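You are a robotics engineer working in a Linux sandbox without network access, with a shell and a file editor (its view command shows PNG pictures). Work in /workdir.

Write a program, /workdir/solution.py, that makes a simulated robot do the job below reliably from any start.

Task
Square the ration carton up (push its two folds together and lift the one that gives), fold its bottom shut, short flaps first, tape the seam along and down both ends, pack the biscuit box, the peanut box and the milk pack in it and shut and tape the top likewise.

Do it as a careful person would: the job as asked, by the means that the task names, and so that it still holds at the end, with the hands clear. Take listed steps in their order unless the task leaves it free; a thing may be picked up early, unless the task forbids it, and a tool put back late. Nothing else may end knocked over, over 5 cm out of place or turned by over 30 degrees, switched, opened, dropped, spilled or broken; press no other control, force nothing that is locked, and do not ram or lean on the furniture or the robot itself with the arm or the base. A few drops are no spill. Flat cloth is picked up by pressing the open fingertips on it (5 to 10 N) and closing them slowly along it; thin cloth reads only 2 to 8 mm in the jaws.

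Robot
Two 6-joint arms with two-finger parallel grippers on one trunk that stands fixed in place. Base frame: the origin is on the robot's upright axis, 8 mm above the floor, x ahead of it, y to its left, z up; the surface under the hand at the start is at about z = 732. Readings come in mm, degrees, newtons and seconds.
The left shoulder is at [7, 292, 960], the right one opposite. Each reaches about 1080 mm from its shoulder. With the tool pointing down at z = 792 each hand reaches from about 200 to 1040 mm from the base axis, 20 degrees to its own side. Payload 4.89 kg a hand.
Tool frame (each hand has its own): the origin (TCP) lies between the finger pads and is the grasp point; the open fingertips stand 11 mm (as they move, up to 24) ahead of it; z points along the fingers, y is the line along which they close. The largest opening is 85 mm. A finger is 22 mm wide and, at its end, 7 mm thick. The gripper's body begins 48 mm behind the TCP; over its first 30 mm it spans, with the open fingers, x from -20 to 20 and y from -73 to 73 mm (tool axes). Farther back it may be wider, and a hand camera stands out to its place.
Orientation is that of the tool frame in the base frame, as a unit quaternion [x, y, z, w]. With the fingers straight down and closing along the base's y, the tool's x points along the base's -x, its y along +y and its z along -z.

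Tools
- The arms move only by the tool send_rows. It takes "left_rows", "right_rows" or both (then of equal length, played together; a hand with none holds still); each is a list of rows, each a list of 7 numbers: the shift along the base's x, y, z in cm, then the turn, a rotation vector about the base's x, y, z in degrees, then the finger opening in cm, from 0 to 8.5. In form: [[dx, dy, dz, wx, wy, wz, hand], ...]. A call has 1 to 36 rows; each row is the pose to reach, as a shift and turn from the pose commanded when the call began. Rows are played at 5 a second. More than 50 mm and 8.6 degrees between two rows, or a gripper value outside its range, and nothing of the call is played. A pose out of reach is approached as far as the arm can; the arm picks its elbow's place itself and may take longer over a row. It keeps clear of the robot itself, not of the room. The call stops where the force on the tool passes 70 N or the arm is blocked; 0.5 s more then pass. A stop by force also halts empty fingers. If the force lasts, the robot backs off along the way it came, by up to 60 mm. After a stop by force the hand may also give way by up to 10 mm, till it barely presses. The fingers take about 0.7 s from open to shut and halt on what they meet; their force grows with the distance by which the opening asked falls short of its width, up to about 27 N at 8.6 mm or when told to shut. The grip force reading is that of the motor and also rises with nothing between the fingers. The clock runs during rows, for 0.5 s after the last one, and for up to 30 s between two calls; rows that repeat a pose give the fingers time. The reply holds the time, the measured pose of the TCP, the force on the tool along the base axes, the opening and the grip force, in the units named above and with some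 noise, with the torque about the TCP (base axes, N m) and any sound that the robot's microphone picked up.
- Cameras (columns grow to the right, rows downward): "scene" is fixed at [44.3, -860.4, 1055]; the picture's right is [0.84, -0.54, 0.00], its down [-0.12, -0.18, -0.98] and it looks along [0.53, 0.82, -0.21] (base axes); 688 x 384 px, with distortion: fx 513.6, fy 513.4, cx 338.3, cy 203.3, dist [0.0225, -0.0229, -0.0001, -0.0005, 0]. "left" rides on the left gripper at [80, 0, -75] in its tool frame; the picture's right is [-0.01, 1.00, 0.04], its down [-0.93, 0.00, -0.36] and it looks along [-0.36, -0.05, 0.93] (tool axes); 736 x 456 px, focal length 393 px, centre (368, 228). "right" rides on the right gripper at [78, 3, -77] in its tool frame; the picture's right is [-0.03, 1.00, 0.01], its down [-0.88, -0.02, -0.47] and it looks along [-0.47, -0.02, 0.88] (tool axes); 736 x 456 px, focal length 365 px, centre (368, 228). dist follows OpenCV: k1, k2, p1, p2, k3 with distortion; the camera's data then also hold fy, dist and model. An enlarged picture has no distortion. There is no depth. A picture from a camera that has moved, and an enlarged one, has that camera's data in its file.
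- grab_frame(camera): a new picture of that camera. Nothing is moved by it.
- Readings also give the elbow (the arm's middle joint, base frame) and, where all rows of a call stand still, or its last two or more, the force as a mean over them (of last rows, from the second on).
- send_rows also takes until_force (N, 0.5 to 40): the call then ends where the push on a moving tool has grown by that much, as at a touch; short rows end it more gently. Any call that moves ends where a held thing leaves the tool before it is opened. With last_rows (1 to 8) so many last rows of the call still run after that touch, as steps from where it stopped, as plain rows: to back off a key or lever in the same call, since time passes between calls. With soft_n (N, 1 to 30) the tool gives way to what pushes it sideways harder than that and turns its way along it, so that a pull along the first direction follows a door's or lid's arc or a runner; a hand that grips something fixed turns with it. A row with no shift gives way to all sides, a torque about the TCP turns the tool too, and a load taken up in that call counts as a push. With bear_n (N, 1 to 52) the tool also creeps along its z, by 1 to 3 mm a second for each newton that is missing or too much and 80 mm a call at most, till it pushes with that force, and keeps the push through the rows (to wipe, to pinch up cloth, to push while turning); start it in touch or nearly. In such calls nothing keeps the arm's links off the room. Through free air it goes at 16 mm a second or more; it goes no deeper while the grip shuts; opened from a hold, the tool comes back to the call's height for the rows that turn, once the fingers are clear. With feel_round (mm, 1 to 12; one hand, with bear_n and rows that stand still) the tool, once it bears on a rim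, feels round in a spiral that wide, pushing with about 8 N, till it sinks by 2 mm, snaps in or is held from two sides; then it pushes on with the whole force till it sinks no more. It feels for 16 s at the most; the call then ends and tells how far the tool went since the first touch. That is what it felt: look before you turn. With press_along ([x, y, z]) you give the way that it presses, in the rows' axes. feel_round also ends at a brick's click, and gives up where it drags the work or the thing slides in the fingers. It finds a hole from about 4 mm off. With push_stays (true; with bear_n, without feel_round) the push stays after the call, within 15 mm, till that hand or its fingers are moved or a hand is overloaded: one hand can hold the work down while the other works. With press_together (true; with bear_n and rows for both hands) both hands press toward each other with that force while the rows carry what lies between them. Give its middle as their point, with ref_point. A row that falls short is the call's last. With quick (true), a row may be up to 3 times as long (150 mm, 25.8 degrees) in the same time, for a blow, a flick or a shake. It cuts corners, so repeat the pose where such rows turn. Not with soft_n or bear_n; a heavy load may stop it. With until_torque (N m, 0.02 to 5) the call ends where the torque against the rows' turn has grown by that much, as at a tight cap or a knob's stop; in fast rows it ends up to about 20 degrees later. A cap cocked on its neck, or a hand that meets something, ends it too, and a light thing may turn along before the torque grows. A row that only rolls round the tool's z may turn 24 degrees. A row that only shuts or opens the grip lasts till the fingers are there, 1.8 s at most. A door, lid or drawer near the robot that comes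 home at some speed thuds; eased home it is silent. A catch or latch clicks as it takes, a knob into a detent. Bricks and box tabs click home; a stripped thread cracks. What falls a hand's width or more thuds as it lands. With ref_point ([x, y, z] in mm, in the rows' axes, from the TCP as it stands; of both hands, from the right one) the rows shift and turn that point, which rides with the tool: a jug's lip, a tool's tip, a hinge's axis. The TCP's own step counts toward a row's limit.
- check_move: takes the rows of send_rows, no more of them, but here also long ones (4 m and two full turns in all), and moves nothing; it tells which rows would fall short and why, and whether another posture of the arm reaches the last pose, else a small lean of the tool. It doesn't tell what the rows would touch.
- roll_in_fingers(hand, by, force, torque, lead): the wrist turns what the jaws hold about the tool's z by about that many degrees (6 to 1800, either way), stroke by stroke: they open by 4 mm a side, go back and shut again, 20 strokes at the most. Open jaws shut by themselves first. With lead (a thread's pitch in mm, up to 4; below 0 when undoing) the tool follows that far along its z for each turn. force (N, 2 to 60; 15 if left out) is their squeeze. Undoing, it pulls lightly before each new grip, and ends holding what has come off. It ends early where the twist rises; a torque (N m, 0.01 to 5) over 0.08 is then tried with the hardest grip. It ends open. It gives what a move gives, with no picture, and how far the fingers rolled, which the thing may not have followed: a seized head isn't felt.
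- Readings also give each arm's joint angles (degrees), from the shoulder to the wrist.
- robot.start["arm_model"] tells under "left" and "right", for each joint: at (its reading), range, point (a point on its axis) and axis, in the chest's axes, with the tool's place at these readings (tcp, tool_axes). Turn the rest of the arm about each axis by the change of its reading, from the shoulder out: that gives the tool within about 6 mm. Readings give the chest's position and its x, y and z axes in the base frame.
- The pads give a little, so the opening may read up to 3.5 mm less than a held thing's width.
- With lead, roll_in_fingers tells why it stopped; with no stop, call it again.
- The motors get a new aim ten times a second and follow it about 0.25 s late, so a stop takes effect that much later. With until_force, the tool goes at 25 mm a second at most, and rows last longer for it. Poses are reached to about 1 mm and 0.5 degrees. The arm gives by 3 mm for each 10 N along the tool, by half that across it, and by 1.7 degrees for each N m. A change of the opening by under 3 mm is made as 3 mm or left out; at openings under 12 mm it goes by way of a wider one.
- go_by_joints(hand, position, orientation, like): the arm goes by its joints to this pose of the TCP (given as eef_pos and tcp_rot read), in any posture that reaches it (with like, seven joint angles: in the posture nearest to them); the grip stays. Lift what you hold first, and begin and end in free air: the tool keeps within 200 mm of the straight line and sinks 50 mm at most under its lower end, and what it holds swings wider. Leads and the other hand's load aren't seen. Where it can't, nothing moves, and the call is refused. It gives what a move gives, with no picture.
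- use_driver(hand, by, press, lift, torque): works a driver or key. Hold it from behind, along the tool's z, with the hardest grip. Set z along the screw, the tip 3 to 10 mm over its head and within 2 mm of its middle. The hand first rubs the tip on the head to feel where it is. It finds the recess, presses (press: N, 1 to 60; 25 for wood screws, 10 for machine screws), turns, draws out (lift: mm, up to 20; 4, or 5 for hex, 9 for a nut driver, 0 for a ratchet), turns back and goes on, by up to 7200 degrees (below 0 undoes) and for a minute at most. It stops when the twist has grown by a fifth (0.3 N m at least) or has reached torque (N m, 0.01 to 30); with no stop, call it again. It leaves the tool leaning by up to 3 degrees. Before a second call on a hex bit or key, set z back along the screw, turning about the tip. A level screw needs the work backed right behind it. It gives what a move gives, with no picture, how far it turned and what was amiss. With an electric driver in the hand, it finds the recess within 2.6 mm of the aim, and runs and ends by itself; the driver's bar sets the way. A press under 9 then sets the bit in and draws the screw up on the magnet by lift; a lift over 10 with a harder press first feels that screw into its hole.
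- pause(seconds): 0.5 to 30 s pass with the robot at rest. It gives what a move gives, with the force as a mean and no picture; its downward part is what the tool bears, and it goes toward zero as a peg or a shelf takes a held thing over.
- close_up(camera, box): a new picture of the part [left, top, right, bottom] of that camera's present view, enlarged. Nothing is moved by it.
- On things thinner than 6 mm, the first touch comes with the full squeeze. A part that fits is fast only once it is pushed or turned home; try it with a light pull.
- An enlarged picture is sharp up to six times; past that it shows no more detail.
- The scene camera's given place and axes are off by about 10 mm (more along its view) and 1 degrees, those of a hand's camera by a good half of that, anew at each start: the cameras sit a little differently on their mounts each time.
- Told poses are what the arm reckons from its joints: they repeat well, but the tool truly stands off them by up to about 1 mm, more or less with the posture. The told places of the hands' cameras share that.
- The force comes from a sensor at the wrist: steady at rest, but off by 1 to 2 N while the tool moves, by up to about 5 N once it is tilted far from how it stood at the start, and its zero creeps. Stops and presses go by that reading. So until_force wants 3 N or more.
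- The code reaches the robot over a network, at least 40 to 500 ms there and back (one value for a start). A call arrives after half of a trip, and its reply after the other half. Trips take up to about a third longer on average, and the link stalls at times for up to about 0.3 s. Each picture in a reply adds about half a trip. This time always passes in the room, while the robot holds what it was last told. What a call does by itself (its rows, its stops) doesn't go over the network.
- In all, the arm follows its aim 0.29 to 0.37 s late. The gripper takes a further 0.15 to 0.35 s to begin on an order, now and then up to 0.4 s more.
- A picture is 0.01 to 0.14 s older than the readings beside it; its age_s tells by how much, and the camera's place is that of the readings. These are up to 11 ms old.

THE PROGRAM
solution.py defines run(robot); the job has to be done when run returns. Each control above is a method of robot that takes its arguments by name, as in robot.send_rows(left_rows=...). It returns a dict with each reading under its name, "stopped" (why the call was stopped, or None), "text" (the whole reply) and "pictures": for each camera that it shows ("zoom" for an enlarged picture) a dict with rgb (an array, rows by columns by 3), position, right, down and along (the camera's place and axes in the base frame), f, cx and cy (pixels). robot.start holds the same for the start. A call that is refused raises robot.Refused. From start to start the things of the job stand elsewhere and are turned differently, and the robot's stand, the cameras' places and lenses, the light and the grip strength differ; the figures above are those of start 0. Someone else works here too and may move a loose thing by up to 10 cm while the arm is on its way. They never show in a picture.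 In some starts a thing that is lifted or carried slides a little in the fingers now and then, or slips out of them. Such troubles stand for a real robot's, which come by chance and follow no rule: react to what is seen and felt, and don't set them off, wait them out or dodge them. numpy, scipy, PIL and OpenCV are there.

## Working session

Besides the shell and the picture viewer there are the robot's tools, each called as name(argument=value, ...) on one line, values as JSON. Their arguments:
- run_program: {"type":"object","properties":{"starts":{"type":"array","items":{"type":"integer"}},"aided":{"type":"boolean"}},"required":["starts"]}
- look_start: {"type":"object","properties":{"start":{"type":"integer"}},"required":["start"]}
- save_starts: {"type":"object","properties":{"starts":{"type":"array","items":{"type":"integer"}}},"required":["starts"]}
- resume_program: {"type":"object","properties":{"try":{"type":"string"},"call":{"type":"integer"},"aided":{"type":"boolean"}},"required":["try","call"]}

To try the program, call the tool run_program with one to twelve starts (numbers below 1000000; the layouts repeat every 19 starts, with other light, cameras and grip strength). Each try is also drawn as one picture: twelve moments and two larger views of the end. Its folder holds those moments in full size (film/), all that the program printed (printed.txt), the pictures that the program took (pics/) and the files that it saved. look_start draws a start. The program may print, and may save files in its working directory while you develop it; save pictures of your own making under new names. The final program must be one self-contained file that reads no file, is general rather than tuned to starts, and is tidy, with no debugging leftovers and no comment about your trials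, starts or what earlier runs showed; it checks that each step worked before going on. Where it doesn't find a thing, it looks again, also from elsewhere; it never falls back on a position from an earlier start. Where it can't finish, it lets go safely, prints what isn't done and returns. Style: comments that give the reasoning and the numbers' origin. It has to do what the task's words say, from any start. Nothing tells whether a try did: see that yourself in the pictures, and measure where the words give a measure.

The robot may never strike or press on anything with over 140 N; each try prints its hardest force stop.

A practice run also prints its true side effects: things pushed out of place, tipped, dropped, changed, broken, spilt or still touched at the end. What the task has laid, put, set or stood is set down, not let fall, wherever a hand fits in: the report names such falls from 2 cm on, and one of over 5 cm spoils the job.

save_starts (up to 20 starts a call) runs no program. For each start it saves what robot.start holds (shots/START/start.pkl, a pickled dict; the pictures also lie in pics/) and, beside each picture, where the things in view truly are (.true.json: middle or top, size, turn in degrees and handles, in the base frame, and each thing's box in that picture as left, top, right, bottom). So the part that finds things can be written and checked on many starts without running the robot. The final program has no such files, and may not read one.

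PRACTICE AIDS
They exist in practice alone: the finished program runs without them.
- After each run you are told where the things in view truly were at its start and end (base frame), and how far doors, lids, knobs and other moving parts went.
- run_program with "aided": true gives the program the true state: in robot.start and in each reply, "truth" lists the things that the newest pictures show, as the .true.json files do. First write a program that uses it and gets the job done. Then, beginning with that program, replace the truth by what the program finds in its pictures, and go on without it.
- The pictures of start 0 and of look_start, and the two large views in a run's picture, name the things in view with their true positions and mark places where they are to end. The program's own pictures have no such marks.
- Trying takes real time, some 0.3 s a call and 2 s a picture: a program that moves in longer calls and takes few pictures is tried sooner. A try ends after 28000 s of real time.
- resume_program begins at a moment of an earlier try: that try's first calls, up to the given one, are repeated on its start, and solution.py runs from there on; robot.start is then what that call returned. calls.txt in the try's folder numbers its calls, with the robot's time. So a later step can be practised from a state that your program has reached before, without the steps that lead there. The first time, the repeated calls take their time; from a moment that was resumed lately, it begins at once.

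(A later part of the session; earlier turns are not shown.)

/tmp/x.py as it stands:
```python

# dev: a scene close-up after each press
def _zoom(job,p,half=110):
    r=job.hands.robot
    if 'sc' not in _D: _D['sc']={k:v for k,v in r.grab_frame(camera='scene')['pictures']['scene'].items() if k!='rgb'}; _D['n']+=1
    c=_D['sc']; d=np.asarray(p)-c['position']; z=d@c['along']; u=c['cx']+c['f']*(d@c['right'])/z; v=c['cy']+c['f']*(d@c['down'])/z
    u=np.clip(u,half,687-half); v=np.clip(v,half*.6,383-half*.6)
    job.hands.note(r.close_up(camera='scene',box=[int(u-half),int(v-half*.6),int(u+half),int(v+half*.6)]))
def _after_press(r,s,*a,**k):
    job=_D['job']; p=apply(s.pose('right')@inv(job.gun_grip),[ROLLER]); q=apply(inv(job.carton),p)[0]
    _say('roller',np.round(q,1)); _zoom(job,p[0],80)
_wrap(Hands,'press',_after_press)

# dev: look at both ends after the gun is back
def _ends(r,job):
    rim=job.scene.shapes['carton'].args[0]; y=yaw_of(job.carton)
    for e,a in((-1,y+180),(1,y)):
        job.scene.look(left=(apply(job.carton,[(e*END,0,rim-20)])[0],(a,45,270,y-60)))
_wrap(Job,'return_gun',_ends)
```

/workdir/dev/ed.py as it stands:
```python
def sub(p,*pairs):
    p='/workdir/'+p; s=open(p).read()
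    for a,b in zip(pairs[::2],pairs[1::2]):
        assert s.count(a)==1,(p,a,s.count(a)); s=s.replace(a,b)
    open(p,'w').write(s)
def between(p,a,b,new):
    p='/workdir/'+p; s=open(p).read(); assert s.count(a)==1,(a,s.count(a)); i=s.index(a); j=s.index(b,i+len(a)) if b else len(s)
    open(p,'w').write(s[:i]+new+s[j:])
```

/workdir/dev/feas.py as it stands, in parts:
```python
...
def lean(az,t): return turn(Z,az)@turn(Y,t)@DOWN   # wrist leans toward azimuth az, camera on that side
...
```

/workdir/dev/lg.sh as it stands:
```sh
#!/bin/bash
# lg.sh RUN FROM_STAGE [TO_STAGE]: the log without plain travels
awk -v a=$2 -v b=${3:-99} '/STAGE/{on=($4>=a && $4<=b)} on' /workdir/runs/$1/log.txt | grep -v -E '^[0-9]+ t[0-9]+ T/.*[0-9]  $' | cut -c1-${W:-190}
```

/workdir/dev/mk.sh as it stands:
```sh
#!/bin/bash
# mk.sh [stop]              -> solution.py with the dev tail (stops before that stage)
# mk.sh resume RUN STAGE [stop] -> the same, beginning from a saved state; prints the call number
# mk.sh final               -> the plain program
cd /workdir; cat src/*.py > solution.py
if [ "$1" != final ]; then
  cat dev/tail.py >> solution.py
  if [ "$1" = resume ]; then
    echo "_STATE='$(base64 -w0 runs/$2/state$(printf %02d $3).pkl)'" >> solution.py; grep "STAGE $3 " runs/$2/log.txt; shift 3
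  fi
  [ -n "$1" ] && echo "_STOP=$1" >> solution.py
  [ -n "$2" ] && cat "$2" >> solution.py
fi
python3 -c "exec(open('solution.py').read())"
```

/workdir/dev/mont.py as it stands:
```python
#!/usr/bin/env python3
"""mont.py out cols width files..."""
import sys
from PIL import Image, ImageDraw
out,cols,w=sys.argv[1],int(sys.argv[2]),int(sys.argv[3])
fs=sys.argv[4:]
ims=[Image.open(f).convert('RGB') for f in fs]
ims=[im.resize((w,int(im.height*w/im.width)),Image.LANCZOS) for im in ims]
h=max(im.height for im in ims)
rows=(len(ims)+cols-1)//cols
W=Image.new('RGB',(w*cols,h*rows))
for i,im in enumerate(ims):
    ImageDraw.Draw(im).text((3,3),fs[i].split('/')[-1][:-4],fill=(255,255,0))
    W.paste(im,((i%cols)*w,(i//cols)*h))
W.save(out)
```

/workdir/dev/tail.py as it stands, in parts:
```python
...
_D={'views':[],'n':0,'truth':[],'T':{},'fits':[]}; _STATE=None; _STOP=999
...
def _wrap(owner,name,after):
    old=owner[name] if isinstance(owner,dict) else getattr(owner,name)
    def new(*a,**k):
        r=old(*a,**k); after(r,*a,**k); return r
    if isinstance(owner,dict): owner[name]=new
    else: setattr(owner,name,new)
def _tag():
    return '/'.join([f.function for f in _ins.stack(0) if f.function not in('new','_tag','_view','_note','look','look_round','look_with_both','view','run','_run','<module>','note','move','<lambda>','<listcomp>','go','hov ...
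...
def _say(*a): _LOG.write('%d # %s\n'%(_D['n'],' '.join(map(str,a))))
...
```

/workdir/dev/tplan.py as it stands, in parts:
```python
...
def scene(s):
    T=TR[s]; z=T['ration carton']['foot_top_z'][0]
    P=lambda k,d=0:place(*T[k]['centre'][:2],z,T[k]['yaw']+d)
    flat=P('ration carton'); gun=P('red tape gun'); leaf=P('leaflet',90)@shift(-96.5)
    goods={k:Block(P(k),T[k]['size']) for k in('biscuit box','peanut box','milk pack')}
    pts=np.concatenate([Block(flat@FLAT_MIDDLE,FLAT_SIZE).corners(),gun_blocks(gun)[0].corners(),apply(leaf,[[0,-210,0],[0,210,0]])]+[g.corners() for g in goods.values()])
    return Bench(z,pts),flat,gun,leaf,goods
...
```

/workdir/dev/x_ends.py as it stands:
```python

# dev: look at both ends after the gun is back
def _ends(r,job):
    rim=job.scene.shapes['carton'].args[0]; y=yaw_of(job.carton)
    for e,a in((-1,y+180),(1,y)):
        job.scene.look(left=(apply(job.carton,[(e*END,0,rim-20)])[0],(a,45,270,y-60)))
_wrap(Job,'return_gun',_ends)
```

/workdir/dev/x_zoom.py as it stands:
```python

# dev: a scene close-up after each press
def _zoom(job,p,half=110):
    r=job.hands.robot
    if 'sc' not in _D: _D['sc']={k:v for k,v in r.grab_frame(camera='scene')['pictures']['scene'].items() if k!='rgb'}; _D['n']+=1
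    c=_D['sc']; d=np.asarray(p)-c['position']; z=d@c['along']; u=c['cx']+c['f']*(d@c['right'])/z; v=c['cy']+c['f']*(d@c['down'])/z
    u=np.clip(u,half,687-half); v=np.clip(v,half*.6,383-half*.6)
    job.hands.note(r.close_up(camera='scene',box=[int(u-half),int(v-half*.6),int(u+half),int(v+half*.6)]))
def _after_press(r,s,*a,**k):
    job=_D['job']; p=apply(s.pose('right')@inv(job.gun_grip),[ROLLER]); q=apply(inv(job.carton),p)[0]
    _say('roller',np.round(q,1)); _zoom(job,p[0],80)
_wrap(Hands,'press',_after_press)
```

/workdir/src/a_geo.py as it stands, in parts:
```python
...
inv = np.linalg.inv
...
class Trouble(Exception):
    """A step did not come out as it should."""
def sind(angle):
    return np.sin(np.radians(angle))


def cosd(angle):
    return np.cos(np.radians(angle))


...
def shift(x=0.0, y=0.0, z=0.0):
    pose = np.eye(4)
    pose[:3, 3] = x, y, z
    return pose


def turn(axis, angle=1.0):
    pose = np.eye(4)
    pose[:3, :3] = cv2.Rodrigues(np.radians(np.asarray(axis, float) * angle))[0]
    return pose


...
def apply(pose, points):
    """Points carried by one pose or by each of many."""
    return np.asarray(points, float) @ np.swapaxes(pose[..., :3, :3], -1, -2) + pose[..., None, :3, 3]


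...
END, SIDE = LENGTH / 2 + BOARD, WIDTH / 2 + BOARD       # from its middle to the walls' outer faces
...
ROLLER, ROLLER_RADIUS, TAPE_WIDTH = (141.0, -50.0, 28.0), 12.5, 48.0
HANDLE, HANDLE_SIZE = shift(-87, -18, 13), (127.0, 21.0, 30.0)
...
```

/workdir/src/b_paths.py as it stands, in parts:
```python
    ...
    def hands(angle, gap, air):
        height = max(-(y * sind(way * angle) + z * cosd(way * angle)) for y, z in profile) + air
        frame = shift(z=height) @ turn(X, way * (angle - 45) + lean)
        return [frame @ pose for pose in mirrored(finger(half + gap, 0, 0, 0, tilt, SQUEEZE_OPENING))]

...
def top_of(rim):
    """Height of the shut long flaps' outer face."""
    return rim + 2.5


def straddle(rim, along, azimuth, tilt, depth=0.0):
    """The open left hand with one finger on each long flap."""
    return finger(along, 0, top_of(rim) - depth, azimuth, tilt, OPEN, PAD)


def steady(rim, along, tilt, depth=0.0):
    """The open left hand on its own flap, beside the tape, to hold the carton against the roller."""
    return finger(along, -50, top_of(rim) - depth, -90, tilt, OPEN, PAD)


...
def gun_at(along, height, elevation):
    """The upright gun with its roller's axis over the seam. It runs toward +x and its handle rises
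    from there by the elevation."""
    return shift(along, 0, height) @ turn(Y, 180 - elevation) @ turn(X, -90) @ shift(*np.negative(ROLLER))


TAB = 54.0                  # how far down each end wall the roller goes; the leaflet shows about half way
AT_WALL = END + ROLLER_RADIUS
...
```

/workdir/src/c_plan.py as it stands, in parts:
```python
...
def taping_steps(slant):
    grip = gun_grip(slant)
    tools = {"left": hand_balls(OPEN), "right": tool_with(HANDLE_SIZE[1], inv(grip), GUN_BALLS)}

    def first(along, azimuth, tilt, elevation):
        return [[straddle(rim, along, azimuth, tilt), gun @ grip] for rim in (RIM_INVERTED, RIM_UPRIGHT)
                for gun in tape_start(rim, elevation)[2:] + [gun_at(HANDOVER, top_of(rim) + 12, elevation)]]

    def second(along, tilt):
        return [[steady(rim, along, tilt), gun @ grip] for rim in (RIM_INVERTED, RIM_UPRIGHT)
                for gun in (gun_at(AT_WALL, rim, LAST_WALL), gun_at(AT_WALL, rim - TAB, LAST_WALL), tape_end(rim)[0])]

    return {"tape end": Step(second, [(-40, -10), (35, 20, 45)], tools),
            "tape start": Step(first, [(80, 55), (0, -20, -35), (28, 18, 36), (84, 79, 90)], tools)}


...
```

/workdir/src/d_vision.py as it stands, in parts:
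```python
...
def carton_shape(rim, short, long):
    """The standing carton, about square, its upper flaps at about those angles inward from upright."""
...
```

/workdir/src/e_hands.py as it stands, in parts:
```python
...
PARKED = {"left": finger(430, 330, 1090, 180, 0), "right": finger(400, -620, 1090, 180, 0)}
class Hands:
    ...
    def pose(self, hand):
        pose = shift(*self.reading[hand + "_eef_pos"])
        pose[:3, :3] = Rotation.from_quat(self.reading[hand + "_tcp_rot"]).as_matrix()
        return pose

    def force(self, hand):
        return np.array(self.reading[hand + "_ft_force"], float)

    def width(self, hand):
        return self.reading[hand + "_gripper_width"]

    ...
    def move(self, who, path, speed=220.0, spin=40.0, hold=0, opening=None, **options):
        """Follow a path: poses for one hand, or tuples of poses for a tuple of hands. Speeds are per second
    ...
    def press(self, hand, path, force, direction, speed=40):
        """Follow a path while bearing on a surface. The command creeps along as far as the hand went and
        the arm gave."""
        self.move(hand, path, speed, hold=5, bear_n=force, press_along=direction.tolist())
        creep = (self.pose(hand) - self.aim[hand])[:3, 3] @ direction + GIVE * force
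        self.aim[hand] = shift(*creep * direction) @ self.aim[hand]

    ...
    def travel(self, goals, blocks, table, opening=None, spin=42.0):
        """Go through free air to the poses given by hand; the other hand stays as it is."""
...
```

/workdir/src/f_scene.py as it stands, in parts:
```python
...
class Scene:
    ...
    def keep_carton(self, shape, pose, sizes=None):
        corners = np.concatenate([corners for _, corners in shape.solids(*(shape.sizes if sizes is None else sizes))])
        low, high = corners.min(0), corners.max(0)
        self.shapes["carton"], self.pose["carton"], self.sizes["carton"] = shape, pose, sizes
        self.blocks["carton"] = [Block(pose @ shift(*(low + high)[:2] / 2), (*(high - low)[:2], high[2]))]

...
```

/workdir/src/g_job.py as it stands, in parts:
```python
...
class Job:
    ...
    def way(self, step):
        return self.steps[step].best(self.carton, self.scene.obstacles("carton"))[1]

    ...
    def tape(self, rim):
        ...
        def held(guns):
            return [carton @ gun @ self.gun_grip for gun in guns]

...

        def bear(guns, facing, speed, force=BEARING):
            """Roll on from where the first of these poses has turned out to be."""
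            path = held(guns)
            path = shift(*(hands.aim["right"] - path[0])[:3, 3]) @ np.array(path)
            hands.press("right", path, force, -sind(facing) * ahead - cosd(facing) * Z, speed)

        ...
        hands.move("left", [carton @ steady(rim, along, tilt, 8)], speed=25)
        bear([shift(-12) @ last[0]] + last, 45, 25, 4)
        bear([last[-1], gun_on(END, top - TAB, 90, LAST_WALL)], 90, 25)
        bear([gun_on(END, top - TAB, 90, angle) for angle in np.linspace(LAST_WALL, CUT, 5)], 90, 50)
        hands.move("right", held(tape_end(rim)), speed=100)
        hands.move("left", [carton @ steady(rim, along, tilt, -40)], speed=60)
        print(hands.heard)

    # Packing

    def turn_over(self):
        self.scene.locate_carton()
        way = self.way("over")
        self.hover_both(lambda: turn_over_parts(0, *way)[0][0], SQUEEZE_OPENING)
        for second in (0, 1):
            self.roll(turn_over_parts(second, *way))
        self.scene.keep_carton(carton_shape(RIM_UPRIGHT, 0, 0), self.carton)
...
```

```bash
cd /workdir && W=150 dev/lg.sh 033_start0 8 9;  W=150 dev/lg.sh 033_start0 13 18; python3 dev/mont.py dev/m.png 4 420 runs/033_start0/pics/*zoom*.png
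```

```text
128 # STAGE 8 tape the bottom
128 # way tape start (80, 0, 28, 79) 24
131 = W- B 88 - 48 48 T - - - - C[508, -98, 858] y-160.0 t90
133 = W- B 88 - 48 48 T - - - -
133 # held gun [[-1.4 -2.8  2.7]] 0.50
135 t276 tape L(2.5 0.9 17.3) R(-1.1 -0.8 -4.7) w 88.0 22.1  
136 t280 tape L(2.6 0.7 16.8) R(-1.1 0.3 -4.3) w 88.0 22.1  
137 t281 tape L(2.7 0.4 16.7) R(-0.7 -0.3 -4.8) w 88.0 22.1  
138 t284 press/bear/tape L(1.1 -0.3 16.7) R(1.0 0.7 -4.3) w 88.0 22.1  
138 # roller [-119.2   -0.2  129.9]
140 = W87 B 90 90 90 89 T 0 0 0 0 C[508, -99, 858] y-160.0 t90
141 t288 press/bear/tape L(0.1 -0.4 16.9) R(2.6 1.2 -3.8) w 88.0 22.1 rip 
141 # roller [-116.3    0.3  184.4]
142 = W87 B 90 90 90 89 T 0 0 - 0 C[507, -99, 858] y-160.0 t90 M[ 529.5 -167.5  858.5]
143 t292 tape L(2.4 0.8 17.0) R(-0.8 -0.4 -4.8) w 88.0 22.1  
144 t294 press/bear/tape L(2.7 0.1 16.3) R(1.4 0.4 2.1) w 88.0 22.1 rip 
144 # roller [-1.068e+02 -1.000e-01  1.958e+02]
145 = W87 B 90 90 90 89 T 0 0 - 0
146 t299 press/bear/tape L(2.9 0.4 16.1) R(-0.5 -0.2 2.6) w 88.0 22.1 rip, rip 
146 # roller [-22.1   0.8 197.1]
147 = W87 B 90 90 90 90 T 0 0 - 0 C[508, -99, 858] y-160.0 t90 M[ 529.5 -167.5  858. ]
148 t301 tape L(-0.3 -1.3 -0.7) R(-0.5 -0.2 -3.3) w 85.2 22.1  ['stopped in row 4 (left hand): the held thing left the tool']
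149 t302 carry_on/tape L(-0.1 -1.0 -0.9) R(-1.3 -0.4 2.1) w 85.2 22.1  
150 t303 carry_on/tape L(-0.1 -0.4 -0.7) R(-0.9 -0.2 2.5) w 85.2 22.1  
152 t314 press/bear/tape L(0.2 -0.9 0.6) R(-1.2 -1.0 -0.5) w 85.2 22.1 rip, rip, rip, rip 
152 # roller [ 97.6   1.4 196.2]
153 = W87 B 90 90 90 90 T 0 0 - 0 C[508, -98, 858] y-160.0 t90 M[ 529.5 -167.5  858. ]
153 # way tape end (-40, 35) 23
155 t319 tape L(-1.4 -0.5 0.6) R(-1.2 -1.0 -0.3) w 85.2 22.1  
156 t320 tape L(-2.7 -0.4 14.2) R(-0.8 -1.1 -1.2) w 85.6 22.1  
157 t325 press/bear/tape L(-2.5 -0.6 13.9) R(-0.9 -1.1 3.9) w 85.6 22.8  
157 # roller [108.3  -0.6 191.2]
158 = W87 B 90 90 90 90 T 0 0 - 0 C[508, -99, 858] y-160.0 t90 M[ 529.5 -167.5  858. ]
159 t329 press/bear/tape L(-2.3 -0.9 14.9) R(-2.9 -1.1 8.4) w 85.6 32.9 rip 
159 # roller [101.6  -1.6 141.4]
160 = W87 B 90 90 90 90 T 0 - 0 0 C[508, -99, 858] y-160.0 t90 M[ 529.5 -167.5  858. ]
161 t332 press/bear/tape L(-1.8 -1.7 14.9) R(-2.5 -1.3 7.9) w 85.6 34.8  
161 # roller [110.1  -0.3 140.4]
163 t335 tape L(-2.3 -1.3 14.9) R(-1.7 -0.8 -4.5) w 85.6 22.1  
164 t337 tape L(-1.7 -1.0 0.6) R(-1.8 -0.8 -4.6) w 85.2 22.1  
164 # STAGE 9 return the gun
164 # raising 80
165 t341 T/return_gun L(-0.6 -1.4 0.5) R(1.1 3.1 -4.9) w 85.2 22.1 snap 
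166 t347 return_gun L(0.1 -1.5 -0.1) R(-0.6 -1.2 -3.8) w 85.2 22.1  
167 t348 touch/return_gun L(0.1 -2.1 0.3) R(-0.8 -1.6 -3.2) w 85.2 22.1  ['stopped in row 3 (right hand): touch']
168 t350 grip/return_gun L(-0.1 -1.6 -0.2) R(-0.9 -1.7 0.4) w 85.2 50.9  
169 t351 return_gun L(-0.5 -1.3 0.3) R(-0.6 -1.3 -0.4) w 85.2 50.9  
173 = W87 B - 90 90 90 T - 0 0 0 C[508, -99, 858] y-160.0 t90 M[ 529.5 -167.5  858. ]
269 # STAGE 13 fold the top's short flaps
269 # way short (0, 2, 15) 35
271 = W87 B - 89 90 90 T 0 0 -51 -51 C[502, -100, 789] y19.0 t90 M[ 528. -167.  789.]
272 # fit still_there/hover/fold_short (526.0 -168.3 731.3 -162.0) [ 91.9  -1.3  -0.8 -47.2 -48.4] 0.53 from (527.8 -166.1 731.3 -160.6)
273 t567 fold_short L(-1.3 -2.1 3.0) R(1.3 0.4 3.4) w 0.0 0.0  
274 t578 wait/fold_short L(-1.3 -2.0 1.9) R(1.8 -0.1 2.1) w 0.0 0.0  
275 t580 fold_short L(-0.4 -1.4 -0.5) R(-0.1 -0.6 -0.2) w 0.0 0.0  
277 = W87 B - - 90 90 T 87 87 -51 -51 C[501, -100, 789] y19.0 t90 M[ 528.  -166.5  789. ]
278 # fit locate_carton/fold_short (527.5 -165.2 731.3 -160.0) [ 91.7  87.5  87.5 -53.2 -49.5] 0.67 from (527.8 -166.1 731.3 -160.6)
278 # STAGE 14 fold the top's long flaps
278 # way long (24,) 35
280 = W87 B - 89 90 90 T 87 87 -51 -51 C[501, -100, 789] y19.0 t90 M[ 528.  -166.5  789. ]
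281 # fit still_there/hover/fold_long (527.9 -167.0 731.3 -160.3) [ 92.4  86.8  86.5 -52.9 -49.9] 0.54 from (527.5 -165.2 731.3 -160.0)
282 t598 fold_long L(-2.0 2.6 3.7) R(0.1 -4.4 2.7) w 0.0 0.0  
283 t601 fold_long L(-2.6 0.1 8.2) R(-0.9 -0.6 7.4) w 0.0 0.0  
284 t611 wait/fold_long L(-2.4 -0.1 7.2) R(-0.9 -0.2 6.4) w 0.0 0.0  
285 t614 fold_long L(-1.5 -0.8 -0.1) R(-0.4 -0.1 -0.6) w 0.0 0.0  
287 = W87 B - - 90 90 T 88 88 47 48 C[501, -100, 789] y19.0 t90 M[ 528.  -166.5  789. ]
288 # fit locate_carton/fold_long (526.8 -166.3 731.3 -160.2) [92.  89.7 89.9 54.6 57.2] 0.83 from (527.5 -165.2 731.3 -160.0)
288 # STAGE 15 take the gun
290 = W- B - - - - T - - - - C[501, -100, 789] y19.0 t90
292 = W- B - - - 90 T 88 88 47 48 C[501, -100, 789] y19.0 t90
294 = W- B - - - - T - - - - C[501, -100, 789] y19.0 t90
294 # spot find/locate/take_gun (460.8 -625.9 731.3 30.0) 0.95
294 # fit locate/take_gun (461.6 -620.7 731.3 32.9) [] 0.89 from 
296 # fit still_there/hover/take_gun (460.0 -622.5 731.3 32.5) [] 0.79 from (461.6 -620.7 731.3 32.9)
297 t632 take_gun L(0.1 -1.3 0.0) R(-1.0 -1.6 0.9) w 0.0 50.4  
298 t634 grip/take_gun L(0.3 -1.2 0.1) R(-1.0 -1.5 1.0) w 0.0 22.1  
298 # raising 80
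299 t637 take_gun L(0.0 -1.3 0.1) R(0.7 2.1 -4.7) w 0.0 22.1  
299 # STAGE 16 tape the top
299 # way tape start (80, 0, 28, 79) 26
302 = W87 B - 89 90 90 T 88 88 47 48 C[501, -100, 789] y19.0 t90 M[ 528.  -166.5  789. ]
304 = W87 B - 89 90 90 T - 88 47 48 C[501, -100, 789] y19.0 t90 M[ 528.  -166.5  789. ]
304 # held gun [[-1.5 -3.4  2.7]] 0.48
306 t652 tape L(3.5 -0.6 16.3) R(-1.1 -0.8 -4.1) w 87.6 22.1  
307 t657 tape L(2.7 -0.2 16.3) R(-1.3 -0.6 -4.1) w 87.6 22.1  
308 t658 tape L(3.1 -0.1 16.2) R(-0.6 -0.7 -4.7) w 87.6 22.1  
309 t660 press/bear/tape L(2.8 0.3 16.1) R(1.5 0.6 -4.8) w 87.6 22.1  
309 # roller [-118.5   -0.8   60. ]
310 = W87 B - 89 90 90 T 89 89 90 89 M[ 528.  -166.5  789. ]
311 t665 press/bear/tape L(2.5 -0.1 15.9) R(2.7 1.0 -3.8) w 87.6 22.1 rip 
311 # roller [-116.1   -1.4  115. ]
312 = W87 B - 89 90 90 T 89 89 90 90 M[ 528.  -166.5  789. ]
313 t668 tape L(2.7 0.1 15.6) R(-1.7 -0.5 -4.7) w 87.6 22.1  
314 t671 press/bear/tape L(2.8 0.4 15.1) R(-0.6 -0.6 2.4) w 87.6 22.1 rip 
314 # roller [-103.6   -1.2  128.7]
315 = W87 B - 89 90 90 T 90 90 90 90 M[ 528.  -166.5  789. ]
316 t675 press/bear/tape L(2.9 0.0 15.1) R(-0.9 -0.1 2.8) w 87.6 22.1 rip, rip 
316 # roller [-20.9  -1.  128.7]
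317 = W87 B - 89 90 90 T 90 90 90 90 C[501, -100, 789] y19.0 t90 M[ 527.5 -166.5  789. ]
318 t677 tape L(0.0 -0.9 0.2) R(-1.0 0.0 -3.3) w 85.2 22.1  ['stopped in row 4 (left hand): the held thing left the tool']
319 t678 carry_on/tape L(-0.3 -0.7 -0.1) R(-1.6 0.0 2.2) w 85.2 22.1  
320 t680 carry_on/tape L(0.6 -0.1 0.5) R(-2.0 0.2 2.2) w 85.2 22.1  
322 t691 press/bear/tape L(-0.2 -0.6 0.2) R(-1.5 -1.6 0.2) w 85.2 22.1 rip, snap, rip 
322 # roller [ 97.7  -0.2 127. ]
323 # way tape end (-40, 35) 19
325 t695 tape L(-1.5 -0.1 1.0) R(-1.5 -1.0 -0.6) w 85.2 22.1  
326 t697 tape L(-3.9 1.0 15.6) R(-0.8 -0.9 -1.3) w 85.6 22.1  
327 t701 press/bear/tape L(-3.7 0.7 15.5) R(-0.4 -1.2 4.1) w 85.6 22.3  
327 # roller [109.   -0.5 122.5]
328 = W87 B - 89 90 90 T 90 90 90 90 C[501, -100, 789] y19.0 t90 M[ 528.  -166.5  789. ]
329 t706 press/bear/tape L(-3.3 0.7 15.7) R(-3.2 -1.1 8.7) w 85.6 33.1 rip 
329 # roller [97.1 -0.1 71.9]
330 = W87 B 89 89 90 90 T 90 90 90 90 C[501, -100, 789] y19.0 t90 M[ 528.  -166.5  789. ]
331 t708 press/bear/tape L(-3.1 0.6 15.1) R(-3.1 -0.6 8.7) w 85.6 34.8  
331 # roller [106.3  -0.5  71.6]
333 t712 tape L(-3.1 0.8 15.5) R(-1.7 -0.7 -5.0) w 85.6 22.1  
334 t713 tape L(-1.6 -0.3 -0.3) R(-1.7 -0.5 -4.8) w 85.2 22.1  
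334 # STAGE 17 return the gun
334 # raising 80
335 t717 T/return_gun L(0.5 -1.2 0.3) R(0.5 3.3 -4.7) w 85.2 22.1 snap 
336 t723 return_gun L(0.5 -0.6 -0.2) R(-0.9 -1.2 -3.5) w 85.2 22.1  
337 t724 touch/return_gun L(0.4 -0.6 -0.1) R(-0.8 -1.8 -1.9) w 85.2 22.1  ['stopped in row 4 (right hand): touch']
338 t726 grip/return_gun L(0.3 -0.3 -0.1) R(-0.9 -1.5 0.8) w 85.2 50.9  
339 t728 return_gun L(-0.4 -0.2 0.6) R(-0.7 -1.1 0.0) w 85.2 50.9  
343 # STAGE 18 look
346 # fit locate_carton (526.4 -166.8 731.3 -160.3) [91.6 89.6 89.9 83.5 78.4] 0.80 from (526.8 -166.3 731.3 -160.2)
347 t743 T L(0.0 -0.8 -0.1) R(0.1 0.6 0.0) w 0.0 0.0  
```

View /workdir/dev/m.png

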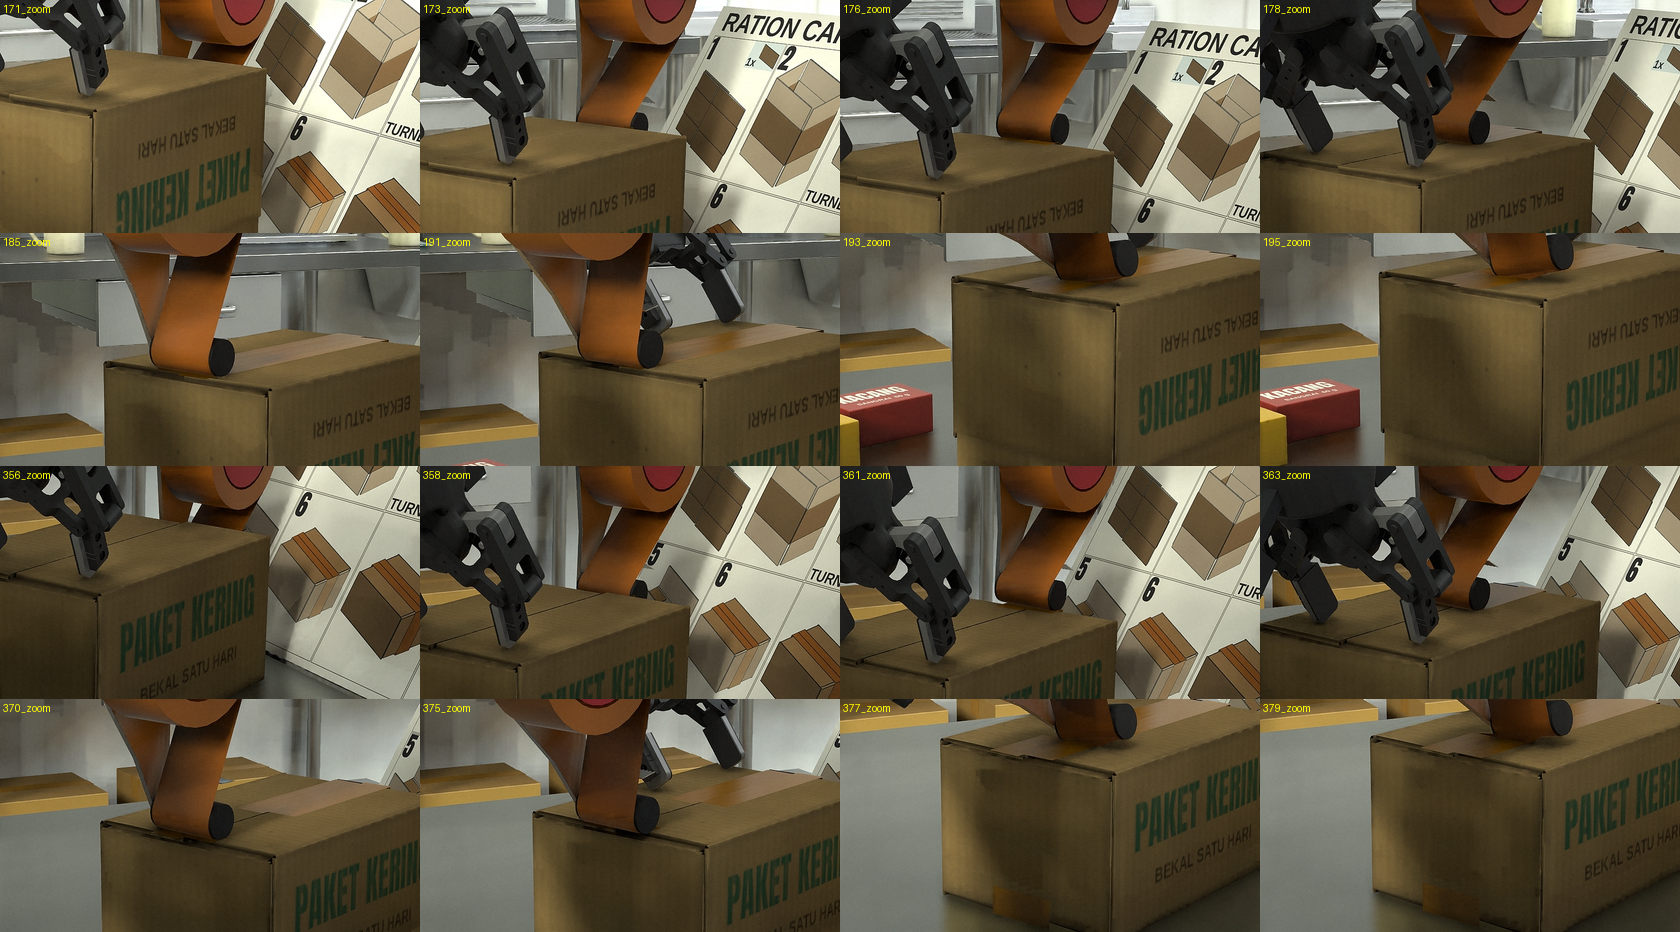

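```bash
cd /workdir && cat > /tmp/e.py <<'EOF'
exec(open('/workdir/dev/ed.py').read())
between('src/b_paths.py','TAB = 54.0','','''TAB = 56.0                  # how far down each end wall the roller goes; the leaflet shows about half way
AT_WALL = END + ROLLER_RADIUS
LAST_WALL, CUT = 44.0, 52.0     # elevations: the blade just clears the last wall, and it bites
HANDOVER = -20.0            # where the roller waits, with enough tape down to hold both flaps


def gun_on(along, height, facing, elevation, force):
    """Where to send the gun for its roller to bear on a point of the card, which faces that many degrees from up
    toward +x. The roller is on a long lever: it gives by 3 mm a newton across the gun, by 0.25 along it."""
    normal, axis = np.array([sind(facing), cosd(facing)]), np.array([cosd(elevation), sind(elevation)])
    give = force * (3 * normal - 2.75 * (normal @ axis) * axis)
    return gun_at(*((along, height) + ROLLER_RADIUS * normal - give), elevation)


def tape_start(rim, elevation):
    """The gun's way from over the seam to the foot of the strip."""
    top = top_of(rim)
    return [gun_at(HANDOVER - 10, top + 70, elevation), gun_at(HANDOVER - 10, top + 24, elevation),
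            gun_at(-AT_WALL - 14, top + 28, elevation), gun_at(-AT_WALL - 14, top - TAB, elevation)]


def tape_end(rim):
    """The gun's way off the carton after the cut."""
    top = top_of(rim)
    return [gun_at(AT_WALL + 16, top - TAB + 4, CUT), gun_at(AT_WALL + 16, top + 20, 62), gun_at(AT_WALL, top + 70, 75)]


''')
sub('src/c_plan.py','(84, 79, 90)','(86, 81, 91)')
between('src/g_job.py','        def bear(guns','    # Packing','''        def lean(end, height, elevation, force):
            """Bear on an end wall, correcting by the force felt at rest. Returns the force to send the gun with."""
            zero, sent = hands.force("right"), force - 2
            for _ in range(5):
                hands.move("right", held([gun_on(end * END, height, 90 * end, elevation, sent)]), speed=30, hold=4)
                missing = force - end * (hands.force("right") - zero) @ ahead
                if missing < 0.4 or hands.width("right") > HANDLE_SIZE[1] + 2.5:
                    return sent
                sent += missing
            raise Trouble("the roller did not meet the carton's end")

        hands.heard.clear()
        hands.move("right", held(start), speed=100, hold=5)
        sent = lean(-1, top - TAB, elevation, 5.2)
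        hands.move("right", held([gun_on(-END, top, -90, elevation, sent), gun_on(-END, top + 2, -60, elevation, sent - 1),
                                  gun_on(-END, top + 3, -30, elevation, 3), gun_on(3 - END, top + 3, 0, elevation, 3)]),
                   speed=25, hold=1)
        hands.press("right", [hands.aim["right"]], 9, -Z)
        hands.press("right", [shift(*(HANDOVER + END - 3) * ahead) @ hands.aim["right"]], 9, -Z)

        hands.move("left", [carton @ straddle(rim, along, azimuth, tilt, -50)], speed=60)
        scene.keep_carton(carton_shape(rim, 90, 90), carton)
        scene.travel({"left": PARKED["left"]})
        hands.press("right", [shift(*(END - HANDOVER) * ahead) @ hands.aim["right"]], 9, -Z)
        hands.move("right", held([gun_at(AT_WALL + 5, top + 10, angle) for angle in np.linspace(elevation, LAST_WALL, 9)]
                                 + [gun_at(AT_WALL + 5, top - 2, LAST_WALL)]), speed=80)
        along, tilt = self.way("tape end")
        scene.travel({"left": carton @ steady(rim, along, tilt, -30)})
        hands.move("left", [carton @ steady(rim, along, tilt, -5)], speed=80)
        hands.move("left", [carton @ steady(rim, along, tilt, 10)], speed=25, hold=4)
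        sent = lean(1, top - 2, LAST_WALL, 6)
        hands.move("right", held([gun_on(END, top - TAB, 90, LAST_WALL, sent)]), speed=25, hold=2)
        hands.move("right", held([gun_on(END, top - TAB, 90, angle, sent) for angle in np.linspace(LAST_WALL, CUT, 5)]), speed=50, hold=2)
        hands.move("right", held(tape_end(rim)), speed=100)
        hands.move("left", [carton @ steady(rim, along, tilt, -40)], speed=60)
        print(hands.heard)

''')
sub('dev/x_zoom.py','''    job=_D['job']; p=apply(s.pose('right')@inv(job.gun_grip),[ROLLER]); q=apply(inv(job.carton),p)[0]
    _say('roller',np.round(q,1)); _zoom(job,p[0],80)
_wrap(Hands,'press',_after_press)''','''    job=_D['job']
    if a[0]!='right' or 'tape' not in _tag() or 'carry' in _tag(): return
    p=apply(s.pose('right')@inv(job.gun_grip),[ROLLER]); q=apply(inv(job.carton),p)[0]
    _say('roller %.1f %.1f %.1f'%tuple(q),'sent %.1f %.1f %.1f'%tuple(apply(inv(job.carton)@s.aim['right']@inv(job.gun_grip),[ROLLER])[0]))
    if q[0]>0 and 'lean' not in _tag(): keep=s.reading; _zoom(job,p[0],80); s.reading=keep
_wrap(Hands,'move',_after_press)''')
EOF
python3 /tmp/e.py
cat dev/x_zoom.py dev/x_ends.py > /tmp/x.py
dev/mk.sh resume 031_start0 8 10 /tmp/x.py
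```

```text
128 # STAGE 8 tape the bottom
```

resume_program(try="031_start0", call=128, aided=true)

```text
start 0: the program ran to its end; ended at 329 s after 30 calls; force stops 0; side effects: wj carton front bottom is still touched; wj gun is still touched; picture: runs/034_start0/film.png
truly, at the start (base frame, mm): ration carton middle [402.0, -167.0, 733.0], turned -79.0 degrees; biscuit box middle [342.0, 41.0, 752.0], turned 13.0 degrees; ration carton inside top [353.0, -176.0, 805.0], turned -79.0 degrees; peanut box middle [453.0, 114.0, 749.0], turned 12.0 degrees; milk pack middle [620.0, 25.0, 777.0], turned 42.0 degrees; ration carton left top flap middle [481.0, -116.0, 740.0], turned to 0.0 degrees (shut 90.0, open 0.0); ration carton right wall middle [435.0, -339.0, 736.0], turned to 2.0 degrees (shut 90.0, open 0.0); ration carton back wall middle [429.0, -304.0, 742.0], turned to 178.0 degrees (shut 90.0, open 0.0); ration carton right top flap middle [521.0, -322.0, 736.0], turned to -0.0 degrees (shut 90.0, open 0.0); ration carton back top flap middle [518.0, -287.0, 742.0], turned to 0.0 degrees (shut 90.0, open 0.0); ration carton front top flap middle [492.0, -149.0, 733.0], turned to 0.0 degrees (shut 90.0, open 0.0); ration carton right bottom flap middle [350.0, -355.0, 736.0], turned to -0.0 degrees (shut 90.0, open 0.0); ration carton back bottom flap middle [339.0, -321.0, 742.0], turned to 0.0 degrees (shut 90.0, open 0.0); ration carton left wall middle [396.0, -132.0, 740.0], turned to 2.0 degrees (shut 90.0, open 0.0); red tape gun middle [468.0, -621.0, 760.0], turned 32.0 degrees; leaflet middle [784.0, -217.0, 864.0], turned -95.0 degrees
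truly, at the end (base frame, mm): ration carton middle [507.0, -102.0, 858.0], turned -160.0 degrees; biscuit box middle [342.0, 41.0, 752.0], turned 13.0 degrees; ration carton inside top [531.0, -170.0, 908.0], turned -160.0 degrees; peanut box middle [453.0, 114.0, 749.0], turned 12.0 degrees; milk pack middle [620.0, 25.0, 777.0], turned 42.0 degrees; ration carton front bottom flap middle [519.0, -136.0, 913.0], turned to 90.2 degrees (shut 90.0, open 0.0); ration carton left bottom flap middle [596.0, -146.0, 910.0], turned to 89.9 degrees (shut 90.0, open 0.0); red tape gun middle [392.0, -233.0, 1089.0], turned -12.0 degrees; ration carton back bottom flap middle [539.0, -205.0, 914.0], turned to 90.2 degrees (shut 90.0, open 0.0); ration carton right bottom flap middle [463.0, -195.0, 910.0], turned to 89.9 degrees (shut 90.0, open 0.0); ration carton back wall middle [551.0, -239.0, 858.0], turned to 91.9 degrees (shut 90.0, open 0.0); ration carton front top flap middle [507.0, -102.0, 767.0], turned to -0.9 degrees (shut 90.0, open 0.0); ration carton right wall middle [429.0, -207.0, 858.0], turned to 88.1 degrees (shut 90.0, open 0.0); ration carton left top flap middle [630.0, -135.0, 771.0], turned to 0.0 degrees (shut 90.0, open 0.0); ration carton back top flap middle [551.0, -238.0, 767.0], turned to 1.5 degrees (shut 90.0, open 0.0); ration carton right top flap middle [429.0, -206.0, 771.0], turned to -0.0 degrees (shut 90.0, open 0.0)
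truly, parts that move: ration carton left top flap turns from 90 (shut) to 0 (open) degrees: 0 at the start, 0 to 0 on the way, 0 at the end; ration carton right wall turns from 90 (shut) to 0 (open) degrees: 2 at the start, 2 to 88.2 on the way, 88.1 at the end; ration carton back wall turns from 90 (shut) to 0 (open) degrees: 178 at the start, 91.8 to 178 on the way, 91.9 at the end; ration carton right top flap turns from 90 (shut) to 0 (open) degrees: -0 at the start, -0 to -0 on the way, -0 at the end; ration carton back top flap turns from 90 (shut) to 0 (open) degrees: 0 at the start, 0 to 1.9 on the way, 1.5 at the end; ration carton front top flap turns from 90 (shut) to 0 (open) degrees: 0 at the start, -0.9 to 0 on the way, -0.9 at the end; ration carton right bottom flap turns from 90 (shut) to 0 (open) degrees: -0 at the start, -0 to 89.9 on the way, 89.9 at the end; ration carton back bottom flap turns from 90 (shut) to 0 (open) degrees: 0 at the start, 0 to 90.5 on the way, 90.2 at the end
Stopped because the roller did not meet the carton's end. Not done: tape the bottom; return the gun; turn the carton over; open its top; pack the goods; fold the top's short flaps; fold the top's long flaps; take the gun; tape the top; return the gun; look
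real 120
```

```bash
cd /workdir && W=150 dev/lg.sh 034_start0 8 9; python3 dev/mont.py dev/m.png 3 500 runs/034_start0/pics/*zoom*.png $(ls runs/034_start0/film/*.png | tail -1); ls runs/034_start0/film
```

```text
128 # STAGE 8 tape the bottom
128 # way tape start (80, 0, 28, 81) 20
131 = W- B 88 - 48 48 T - - - - C[508, -98, 858] y-160.0 t90
133 = W- B 88 - 48 48 T 0 - - -
133 # held gun [[-1.9 -2.9  2.7]] 0.52
135 t276 tape L(2.8 0.6 17.4) R(-0.8 -0.5 -4.2) w 87.6 22.1  
136 t281 tape L(3.0 0.8 17.2) R(-1.5 -0.4 -4.6) w 87.6 22.1  
136 # roller -135.6 0.3 128.9 sent -135.0 0.0 128.5
137 t283 lean/tape L(0.5 -0.1 17.3) R(2.2 0.3 -4.3) w 87.6 22.1  
137 # roller -117.1 0.4 128.3 sent -111.6 0.0 127.1
138 t285 lean/tape L(-0.5 -0.9 17.5) R(4.0 1.6 -4.0) w 87.6 22.1  
138 # roller -116.0 0.3 127.5 sent -107.3 0.0 126.5
139 t290 tape L(2.5 -0.2 16.8) R(-0.5 -0.8 -4.8) w 87.6 22.1 rip, rip 
139 # roller -105.2 -0.5 199.1 sent -104.2 0.0 199.0
140 t292 press/tape L(1.4 -0.7 17.6) R(2.3 1.4 -2.0) w 87.6 22.1 rip 
140 # roller -111.7 0.0 191.2 sent -104.2 0.0 199.0
141 t296 press/tape L(1.9 -0.6 17.5) R(-0.1 0.5 6.8) w 87.6 31.9  
141 # roller -27.9 0.7 186.7 sent -18.7 0.0 188.9
142 t297 tape L(-0.4 -1.4 0.2) R(-0.2 -0.1 5.3) w 85.2 28.8  ['stopped in row 4 (left hand): the held thing left the tool']
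143 t298 carry_on/tape L(0.0 -1.4 0.0) R(-2.2 0.7 20.0) w 85.2 30.0  
144 t300 carry_on/tape L(0.5 -1.1 -0.8) R(-2.3 1.1 19.9) w 85.2 30.0  
146 t309 press/tape L(0.4 -1.7 -0.5) R(-1.4 -0.5 -3.6) w 85.2 22.1 snap 
146 # roller 115.2 -1.1 181.0 sent 109.8 0.0 184.3
148 = W88 B 89 89 90 90 T 0 0 - 1 C[507, -102, 858] y-160.0 t90 M[ 529.5 -171.   858. ]
149 t312 tape L(0.5 -1.4 -0.1) R(-1.4 -1.1 -4.7) w 85.2 22.1  
149 # roller 131.4 -0.9 182.4 sent 126.0 0.0 182.5
150 = W88 B 89 89 90 90 T - 0 - 1 C[507, -102, 858] y-160.0 t90
150 # way tape end (-40, 35) 23
152 t317 tape L(-1.9 -1.0 0.9) R(-1.3 -0.8 -4.3) w 85.2 22.1  
153 t319 tape L(-3.3 -1.4 18.3) R(-1.2 -0.9 -4.1) w 85.6 22.1  
154 t321 lean/tape L(-3.2 -1.0 18.3) R(-1.8 -1.5 -4.8) w 85.6 22.1  
154 # roller 118.9 -0.8 188.5 sent 114.7 0.0 188.0
155 t323 lean/tape L(-2.7 -0.8 18.3) R(-1.8 -0.7 -4.3) w 85.6 22.1  
155 # roller 110.6 -0.8 196.2 sent 106.4 0.0 195.2
156 t325 lean/tape L(-2.9 -0.8 18.2) R(-1.7 -1.3 -4.8) w 85.6 22.1  
156 # roller 102.1 -1.1 203.9 sent 97.8 0.0 202.7
157 t327 lean/tape L(-2.8 -1.1 18.2) R(-1.6 -1.2 -5.3) w 85.6 22.1  
157 # roller 93.4 -0.4 211.5 sent 89.3 0.0 210.2
158 t329 lean/tape L(-3.1 -1.0 18.2) R(-2.1 -1.6 -4.7) w 85.6 22.1  
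158 # roller 85.3 -0.3 218.9 sent 80.6 0.0 217.7
00_257s.png
01_273s.png
02_273s.png
03_290s.png
04_290s.png
05_309s.png
06_309s.png
07_309s.png
08_309s.png
09_325s.png
10_325s.png
11_329s.png
```

View /workdir/dev/m.png

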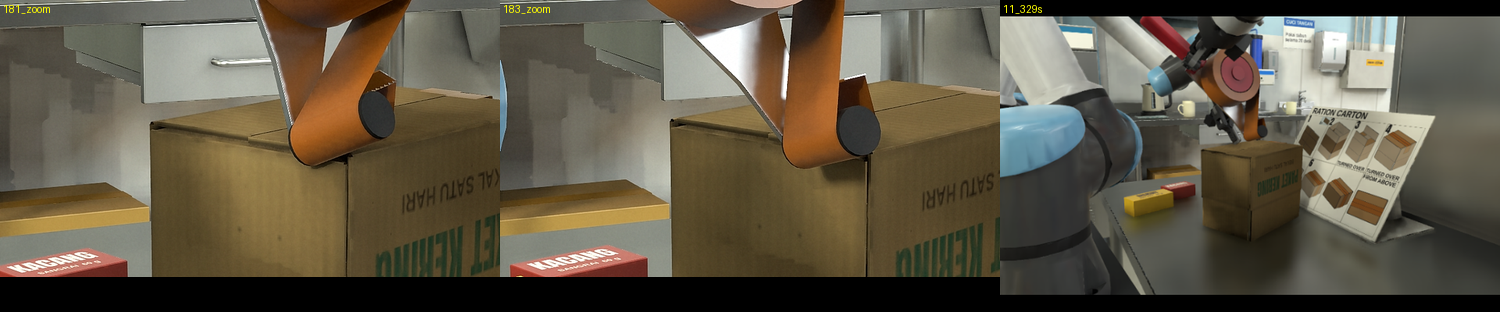

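```bash
cd /workdir && cat > /tmp/e.py <<'EOF'
exec(open('/workdir/dev/ed.py').read())
sub('src/b_paths.py','gives by 3 mm a newton','gives by 2 mm a newton','(3 * normal - 2.75 *','(2 * normal - 1.75 *')
between('src/g_job.py','        def lean(end','    # Packing','''        def lean(end, height, elevation, force):
            """Bear on an end wall, correcting by the force felt at rest."""
            zero, more = hands.force("right"), -2
            for _ in range(5):
                hands.move("right", held([shift(-end * more) @ gun_on(end * END, height, 90 * end, elevation, force)]), speed=30, hold=5)
                missing = force - end * (hands.force("right") - zero) @ ahead
                if missing < 0.3 or hands.width("right") > width + 0.6:
                    return
                more += min(3.5, 2 * sind(elevation) ** 2 * missing)
            raise Trouble("the roller did not meet the carton's end")

        def onward(forward, up):
            return shift(*forward * ahead + up * Z) @ hands.aim["right"]

        width = hands.width("right")
        hands.heard.clear()
        hands.move("right", held(start), speed=100, hold=6)
        lean(-1, top - TAB, elevation, 4.7)
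        hands.move("right", [onward(0, TAB + 3)] + held([gun_at(-END, top + 14, elevation), gun_at(6 - END, top + 13, elevation),
                                                         gun_at(13 - END, top + 11, elevation)]), speed=25, hold=2)
        hands.press("right", [onward(0, 0)], 8, -Z)
        hands.press("right", [onward(HANDOVER + END - 13, 0)], 8, -Z)

        hands.move("left", [carton @ straddle(rim, along, azimuth, tilt, -50)], speed=60)
        scene.keep_carton(carton_shape(rim, 90, 90), carton)
        scene.travel({"left": PARKED["left"]})
        hands.press("right", [onward(END - 13 - HANDOVER, 0)], 8, -Z)
        hands.move("right", [onward(22, 0)], speed=25)
        hands.move("right", held([gun_at(AT_WALL + 6, top + 8, angle) for angle in np.linspace(elevation, LAST_WALL, 9)]
                                 + [gun_at(AT_WALL + 6, top - 6, LAST_WALL)]), speed=80)
        along, tilt = self.way("tape end")
        scene.travel({"left": carton @ steady(rim, along, tilt, -30)})
        hands.move("left", [carton @ steady(rim, along, tilt, -5)], speed=80)
        hands.move("left", [carton @ steady(rim, along, tilt, 10)], speed=25, hold=5)
        lean(1, top - 6, LAST_WALL, 5.5)
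        hands.move("right", [onward(0, 6 - TAB)], speed=25, hold=2)
        roller = hands.aim["right"] @ inv(self.gun_grip) @ shift(*ROLLER)
        hands.move("right", [roller @ turn(Z, angle) @ inv(roller) @ hands.aim["right"] for angle in (-3, -6, -9)], speed=50, hold=2)
        hands.move("right", held(tape_end(rim)), speed=100)
        hands.move("left", [carton @ steady(rim, along, tilt, -40)], speed=60)
        print(hands.heard)

''')
EOF
python3 /tmp/e.py
python3 - <<'EOF'
exec(open('/workdir/dev/off.py').read())
a=gun_at(0,0,44); r=a@shift(*ROLLER); print(np.round(r@turn(Z,-9)@inv(r)@a-gun_at(0,0,53),2))
EOF
dev/mk.sh resume 031_start0 8 10 /tmp/x.py
```

```text
[[ 0.  0. -0. -0.]
 [-0. -0. -0.  0.]
 [ 0.  0. -0.  0.]
 [ 0.  0.  0.  0.]]
128 # STAGE 8 tape the bottom
```

resume_program(try="031_start0", call=128, aided=true)

```text
start 0: the program ran to its end; ended at 360 s after 46 calls; force stops 0; side effects: none; picture: runs/035_start0/film.png
truly, at the start (base frame, mm): ration carton middle [402.0, -167.0, 733.0], turned -79.0 degrees; biscuit box middle [342.0, 41.0, 752.0], turned 13.0 degrees; ration carton inside top [353.0, -176.0, 805.0], turned -79.0 degrees; peanut box middle [453.0, 114.0, 749.0], turned 12.0 degrees; milk pack middle [620.0, 25.0, 777.0], turned 42.0 degrees; ration carton left top flap middle [481.0, -116.0, 740.0], turned to 0.0 degrees (shut 90.0, open 0.0); ration carton right wall middle [435.0, -339.0, 736.0], turned to 2.0 degrees (shut 90.0, open 0.0); ration carton back wall middle [429.0, -304.0, 742.0], turned to 178.0 degrees (shut 90.0, open 0.0); ration carton right top flap middle [521.0, -322.0, 736.0], turned to -0.0 degrees (shut 90.0, open 0.0); ration carton back top flap middle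 [518.0, -287.0, 742.0], turned to 0.0 degrees (shut 90.0, open 0.0); ration carton front top flap middle [492.0, -149.0, 733.0], turned to 0.0 degrees (shut 90.0, open 0.0); ration carton right bottom flap middle [350.0, -355.0, 736.0], turned to -0.0 degrees (shut 90.0, open 0.0); ration carton back bottom flap middle [339.0, -321.0, 742.0], turned to 0.0 degrees (shut 90.0, open 0.0); ration carton left wall middle [396.0, -132.0, 740.0], turned to 2.0 degrees (shut 90.0, open 0.0); red tape gun middle [468.0, -621.0, 760.0], turned 32.0 degrees; leaflet middle [784.0, -217.0, 864.0], turned -95.0 degrees
truly, at the end (base frame, mm): ration carton middle [504.0, -99.0, 858.0], turned -159.0 degrees; biscuit box middle [342.0, 41.0, 752.0], turned 13.0 degrees; ration carton inside top [530.0, -167.0, 908.0], turned -159.0 degrees; peanut box middle [453.0, 114.0, 749.0], turned 12.0 degrees; milk pack middle [620.0, 25.0, 777.0], turned 42.0 degrees; ration carton right bottom flap middle [461.0, -194.0, 910.0], turned to 90.0 degrees (shut 90.0, open 0.0); ration carton right wall middle [427.0, -205.0, 858.0], turned to 87.4 degrees (shut 90.0, open 0.0); ration carton back bottom flap middle [537.0, -202.0, 913.0], turned to 90.3 degrees (shut 90.0, open 0.0); ration carton front bottom flap middle [517.0, -133.0, 913.0], turned to 90.3 degrees (shut 90.0, open 0.0); ration carton back wall middle [550.0, -236.0, 858.0], turned to 92.6 degrees (shut 90.0, open 0.0); ration carton right top flap middle [427.0, -205.0, 771.0], turned to -0.0 degrees (shut 90.0, open 0.0); ration carton back top flap middle [549.0, -236.0, 767.0], turned to 0.4 degrees (shut 90.0, open 0.0); ration carton front top flap middle [505.0, -100.0, 767.0], turned to 1.0 degrees (shut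 90.0, open 0.0); red tape gun middle [468.0, -619.0, 760.0], turned 32.0 degrees
truly, parts that move: ration carton left top flap turns from 90 (shut) to 0 (open) degrees: 0 at the start, 0 to 0 on the way, 0 at the end; ration carton right wall turns from 90 (shut) to 0 (open) degrees: 2 at the start, 2 to 87.4 on the way, 87.4 at the end; ration carton back wall turns from 90 (shut) to 0 (open) degrees: 178 at the start, 92.6 to 178 on the way, 92.6 at the end; ration carton right top flap turns from 90 (shut) to 0 (open) degrees: -0 at the start, -0 to -0 on the way, -0 at the end; ration carton back top flap turns from 90 (shut) to 0 (open) degrees: 0 at the start, 0 to 0.9 on the way, 0.4 at the end; ration carton front top flap turns from 90 (shut) to 0 (open) degrees: 0 at the start, 0 to 1 on the way, 1 at the end; ration carton right bottom flap turns from 90 (shut) to 0 (open) degrees: -0 at the start, -0 to 90 on the way, 90 at the end; ration carton back bottom flap turns from 90 (shut) to 0 (open) degrees: 0 at the start, 0 to 90.4 on the way, 90.3 at the end
['rip', 'rip', 'rip', 'rip', 'rip', 'rip', 'rip', 'rip', 'snap']
real 162
```

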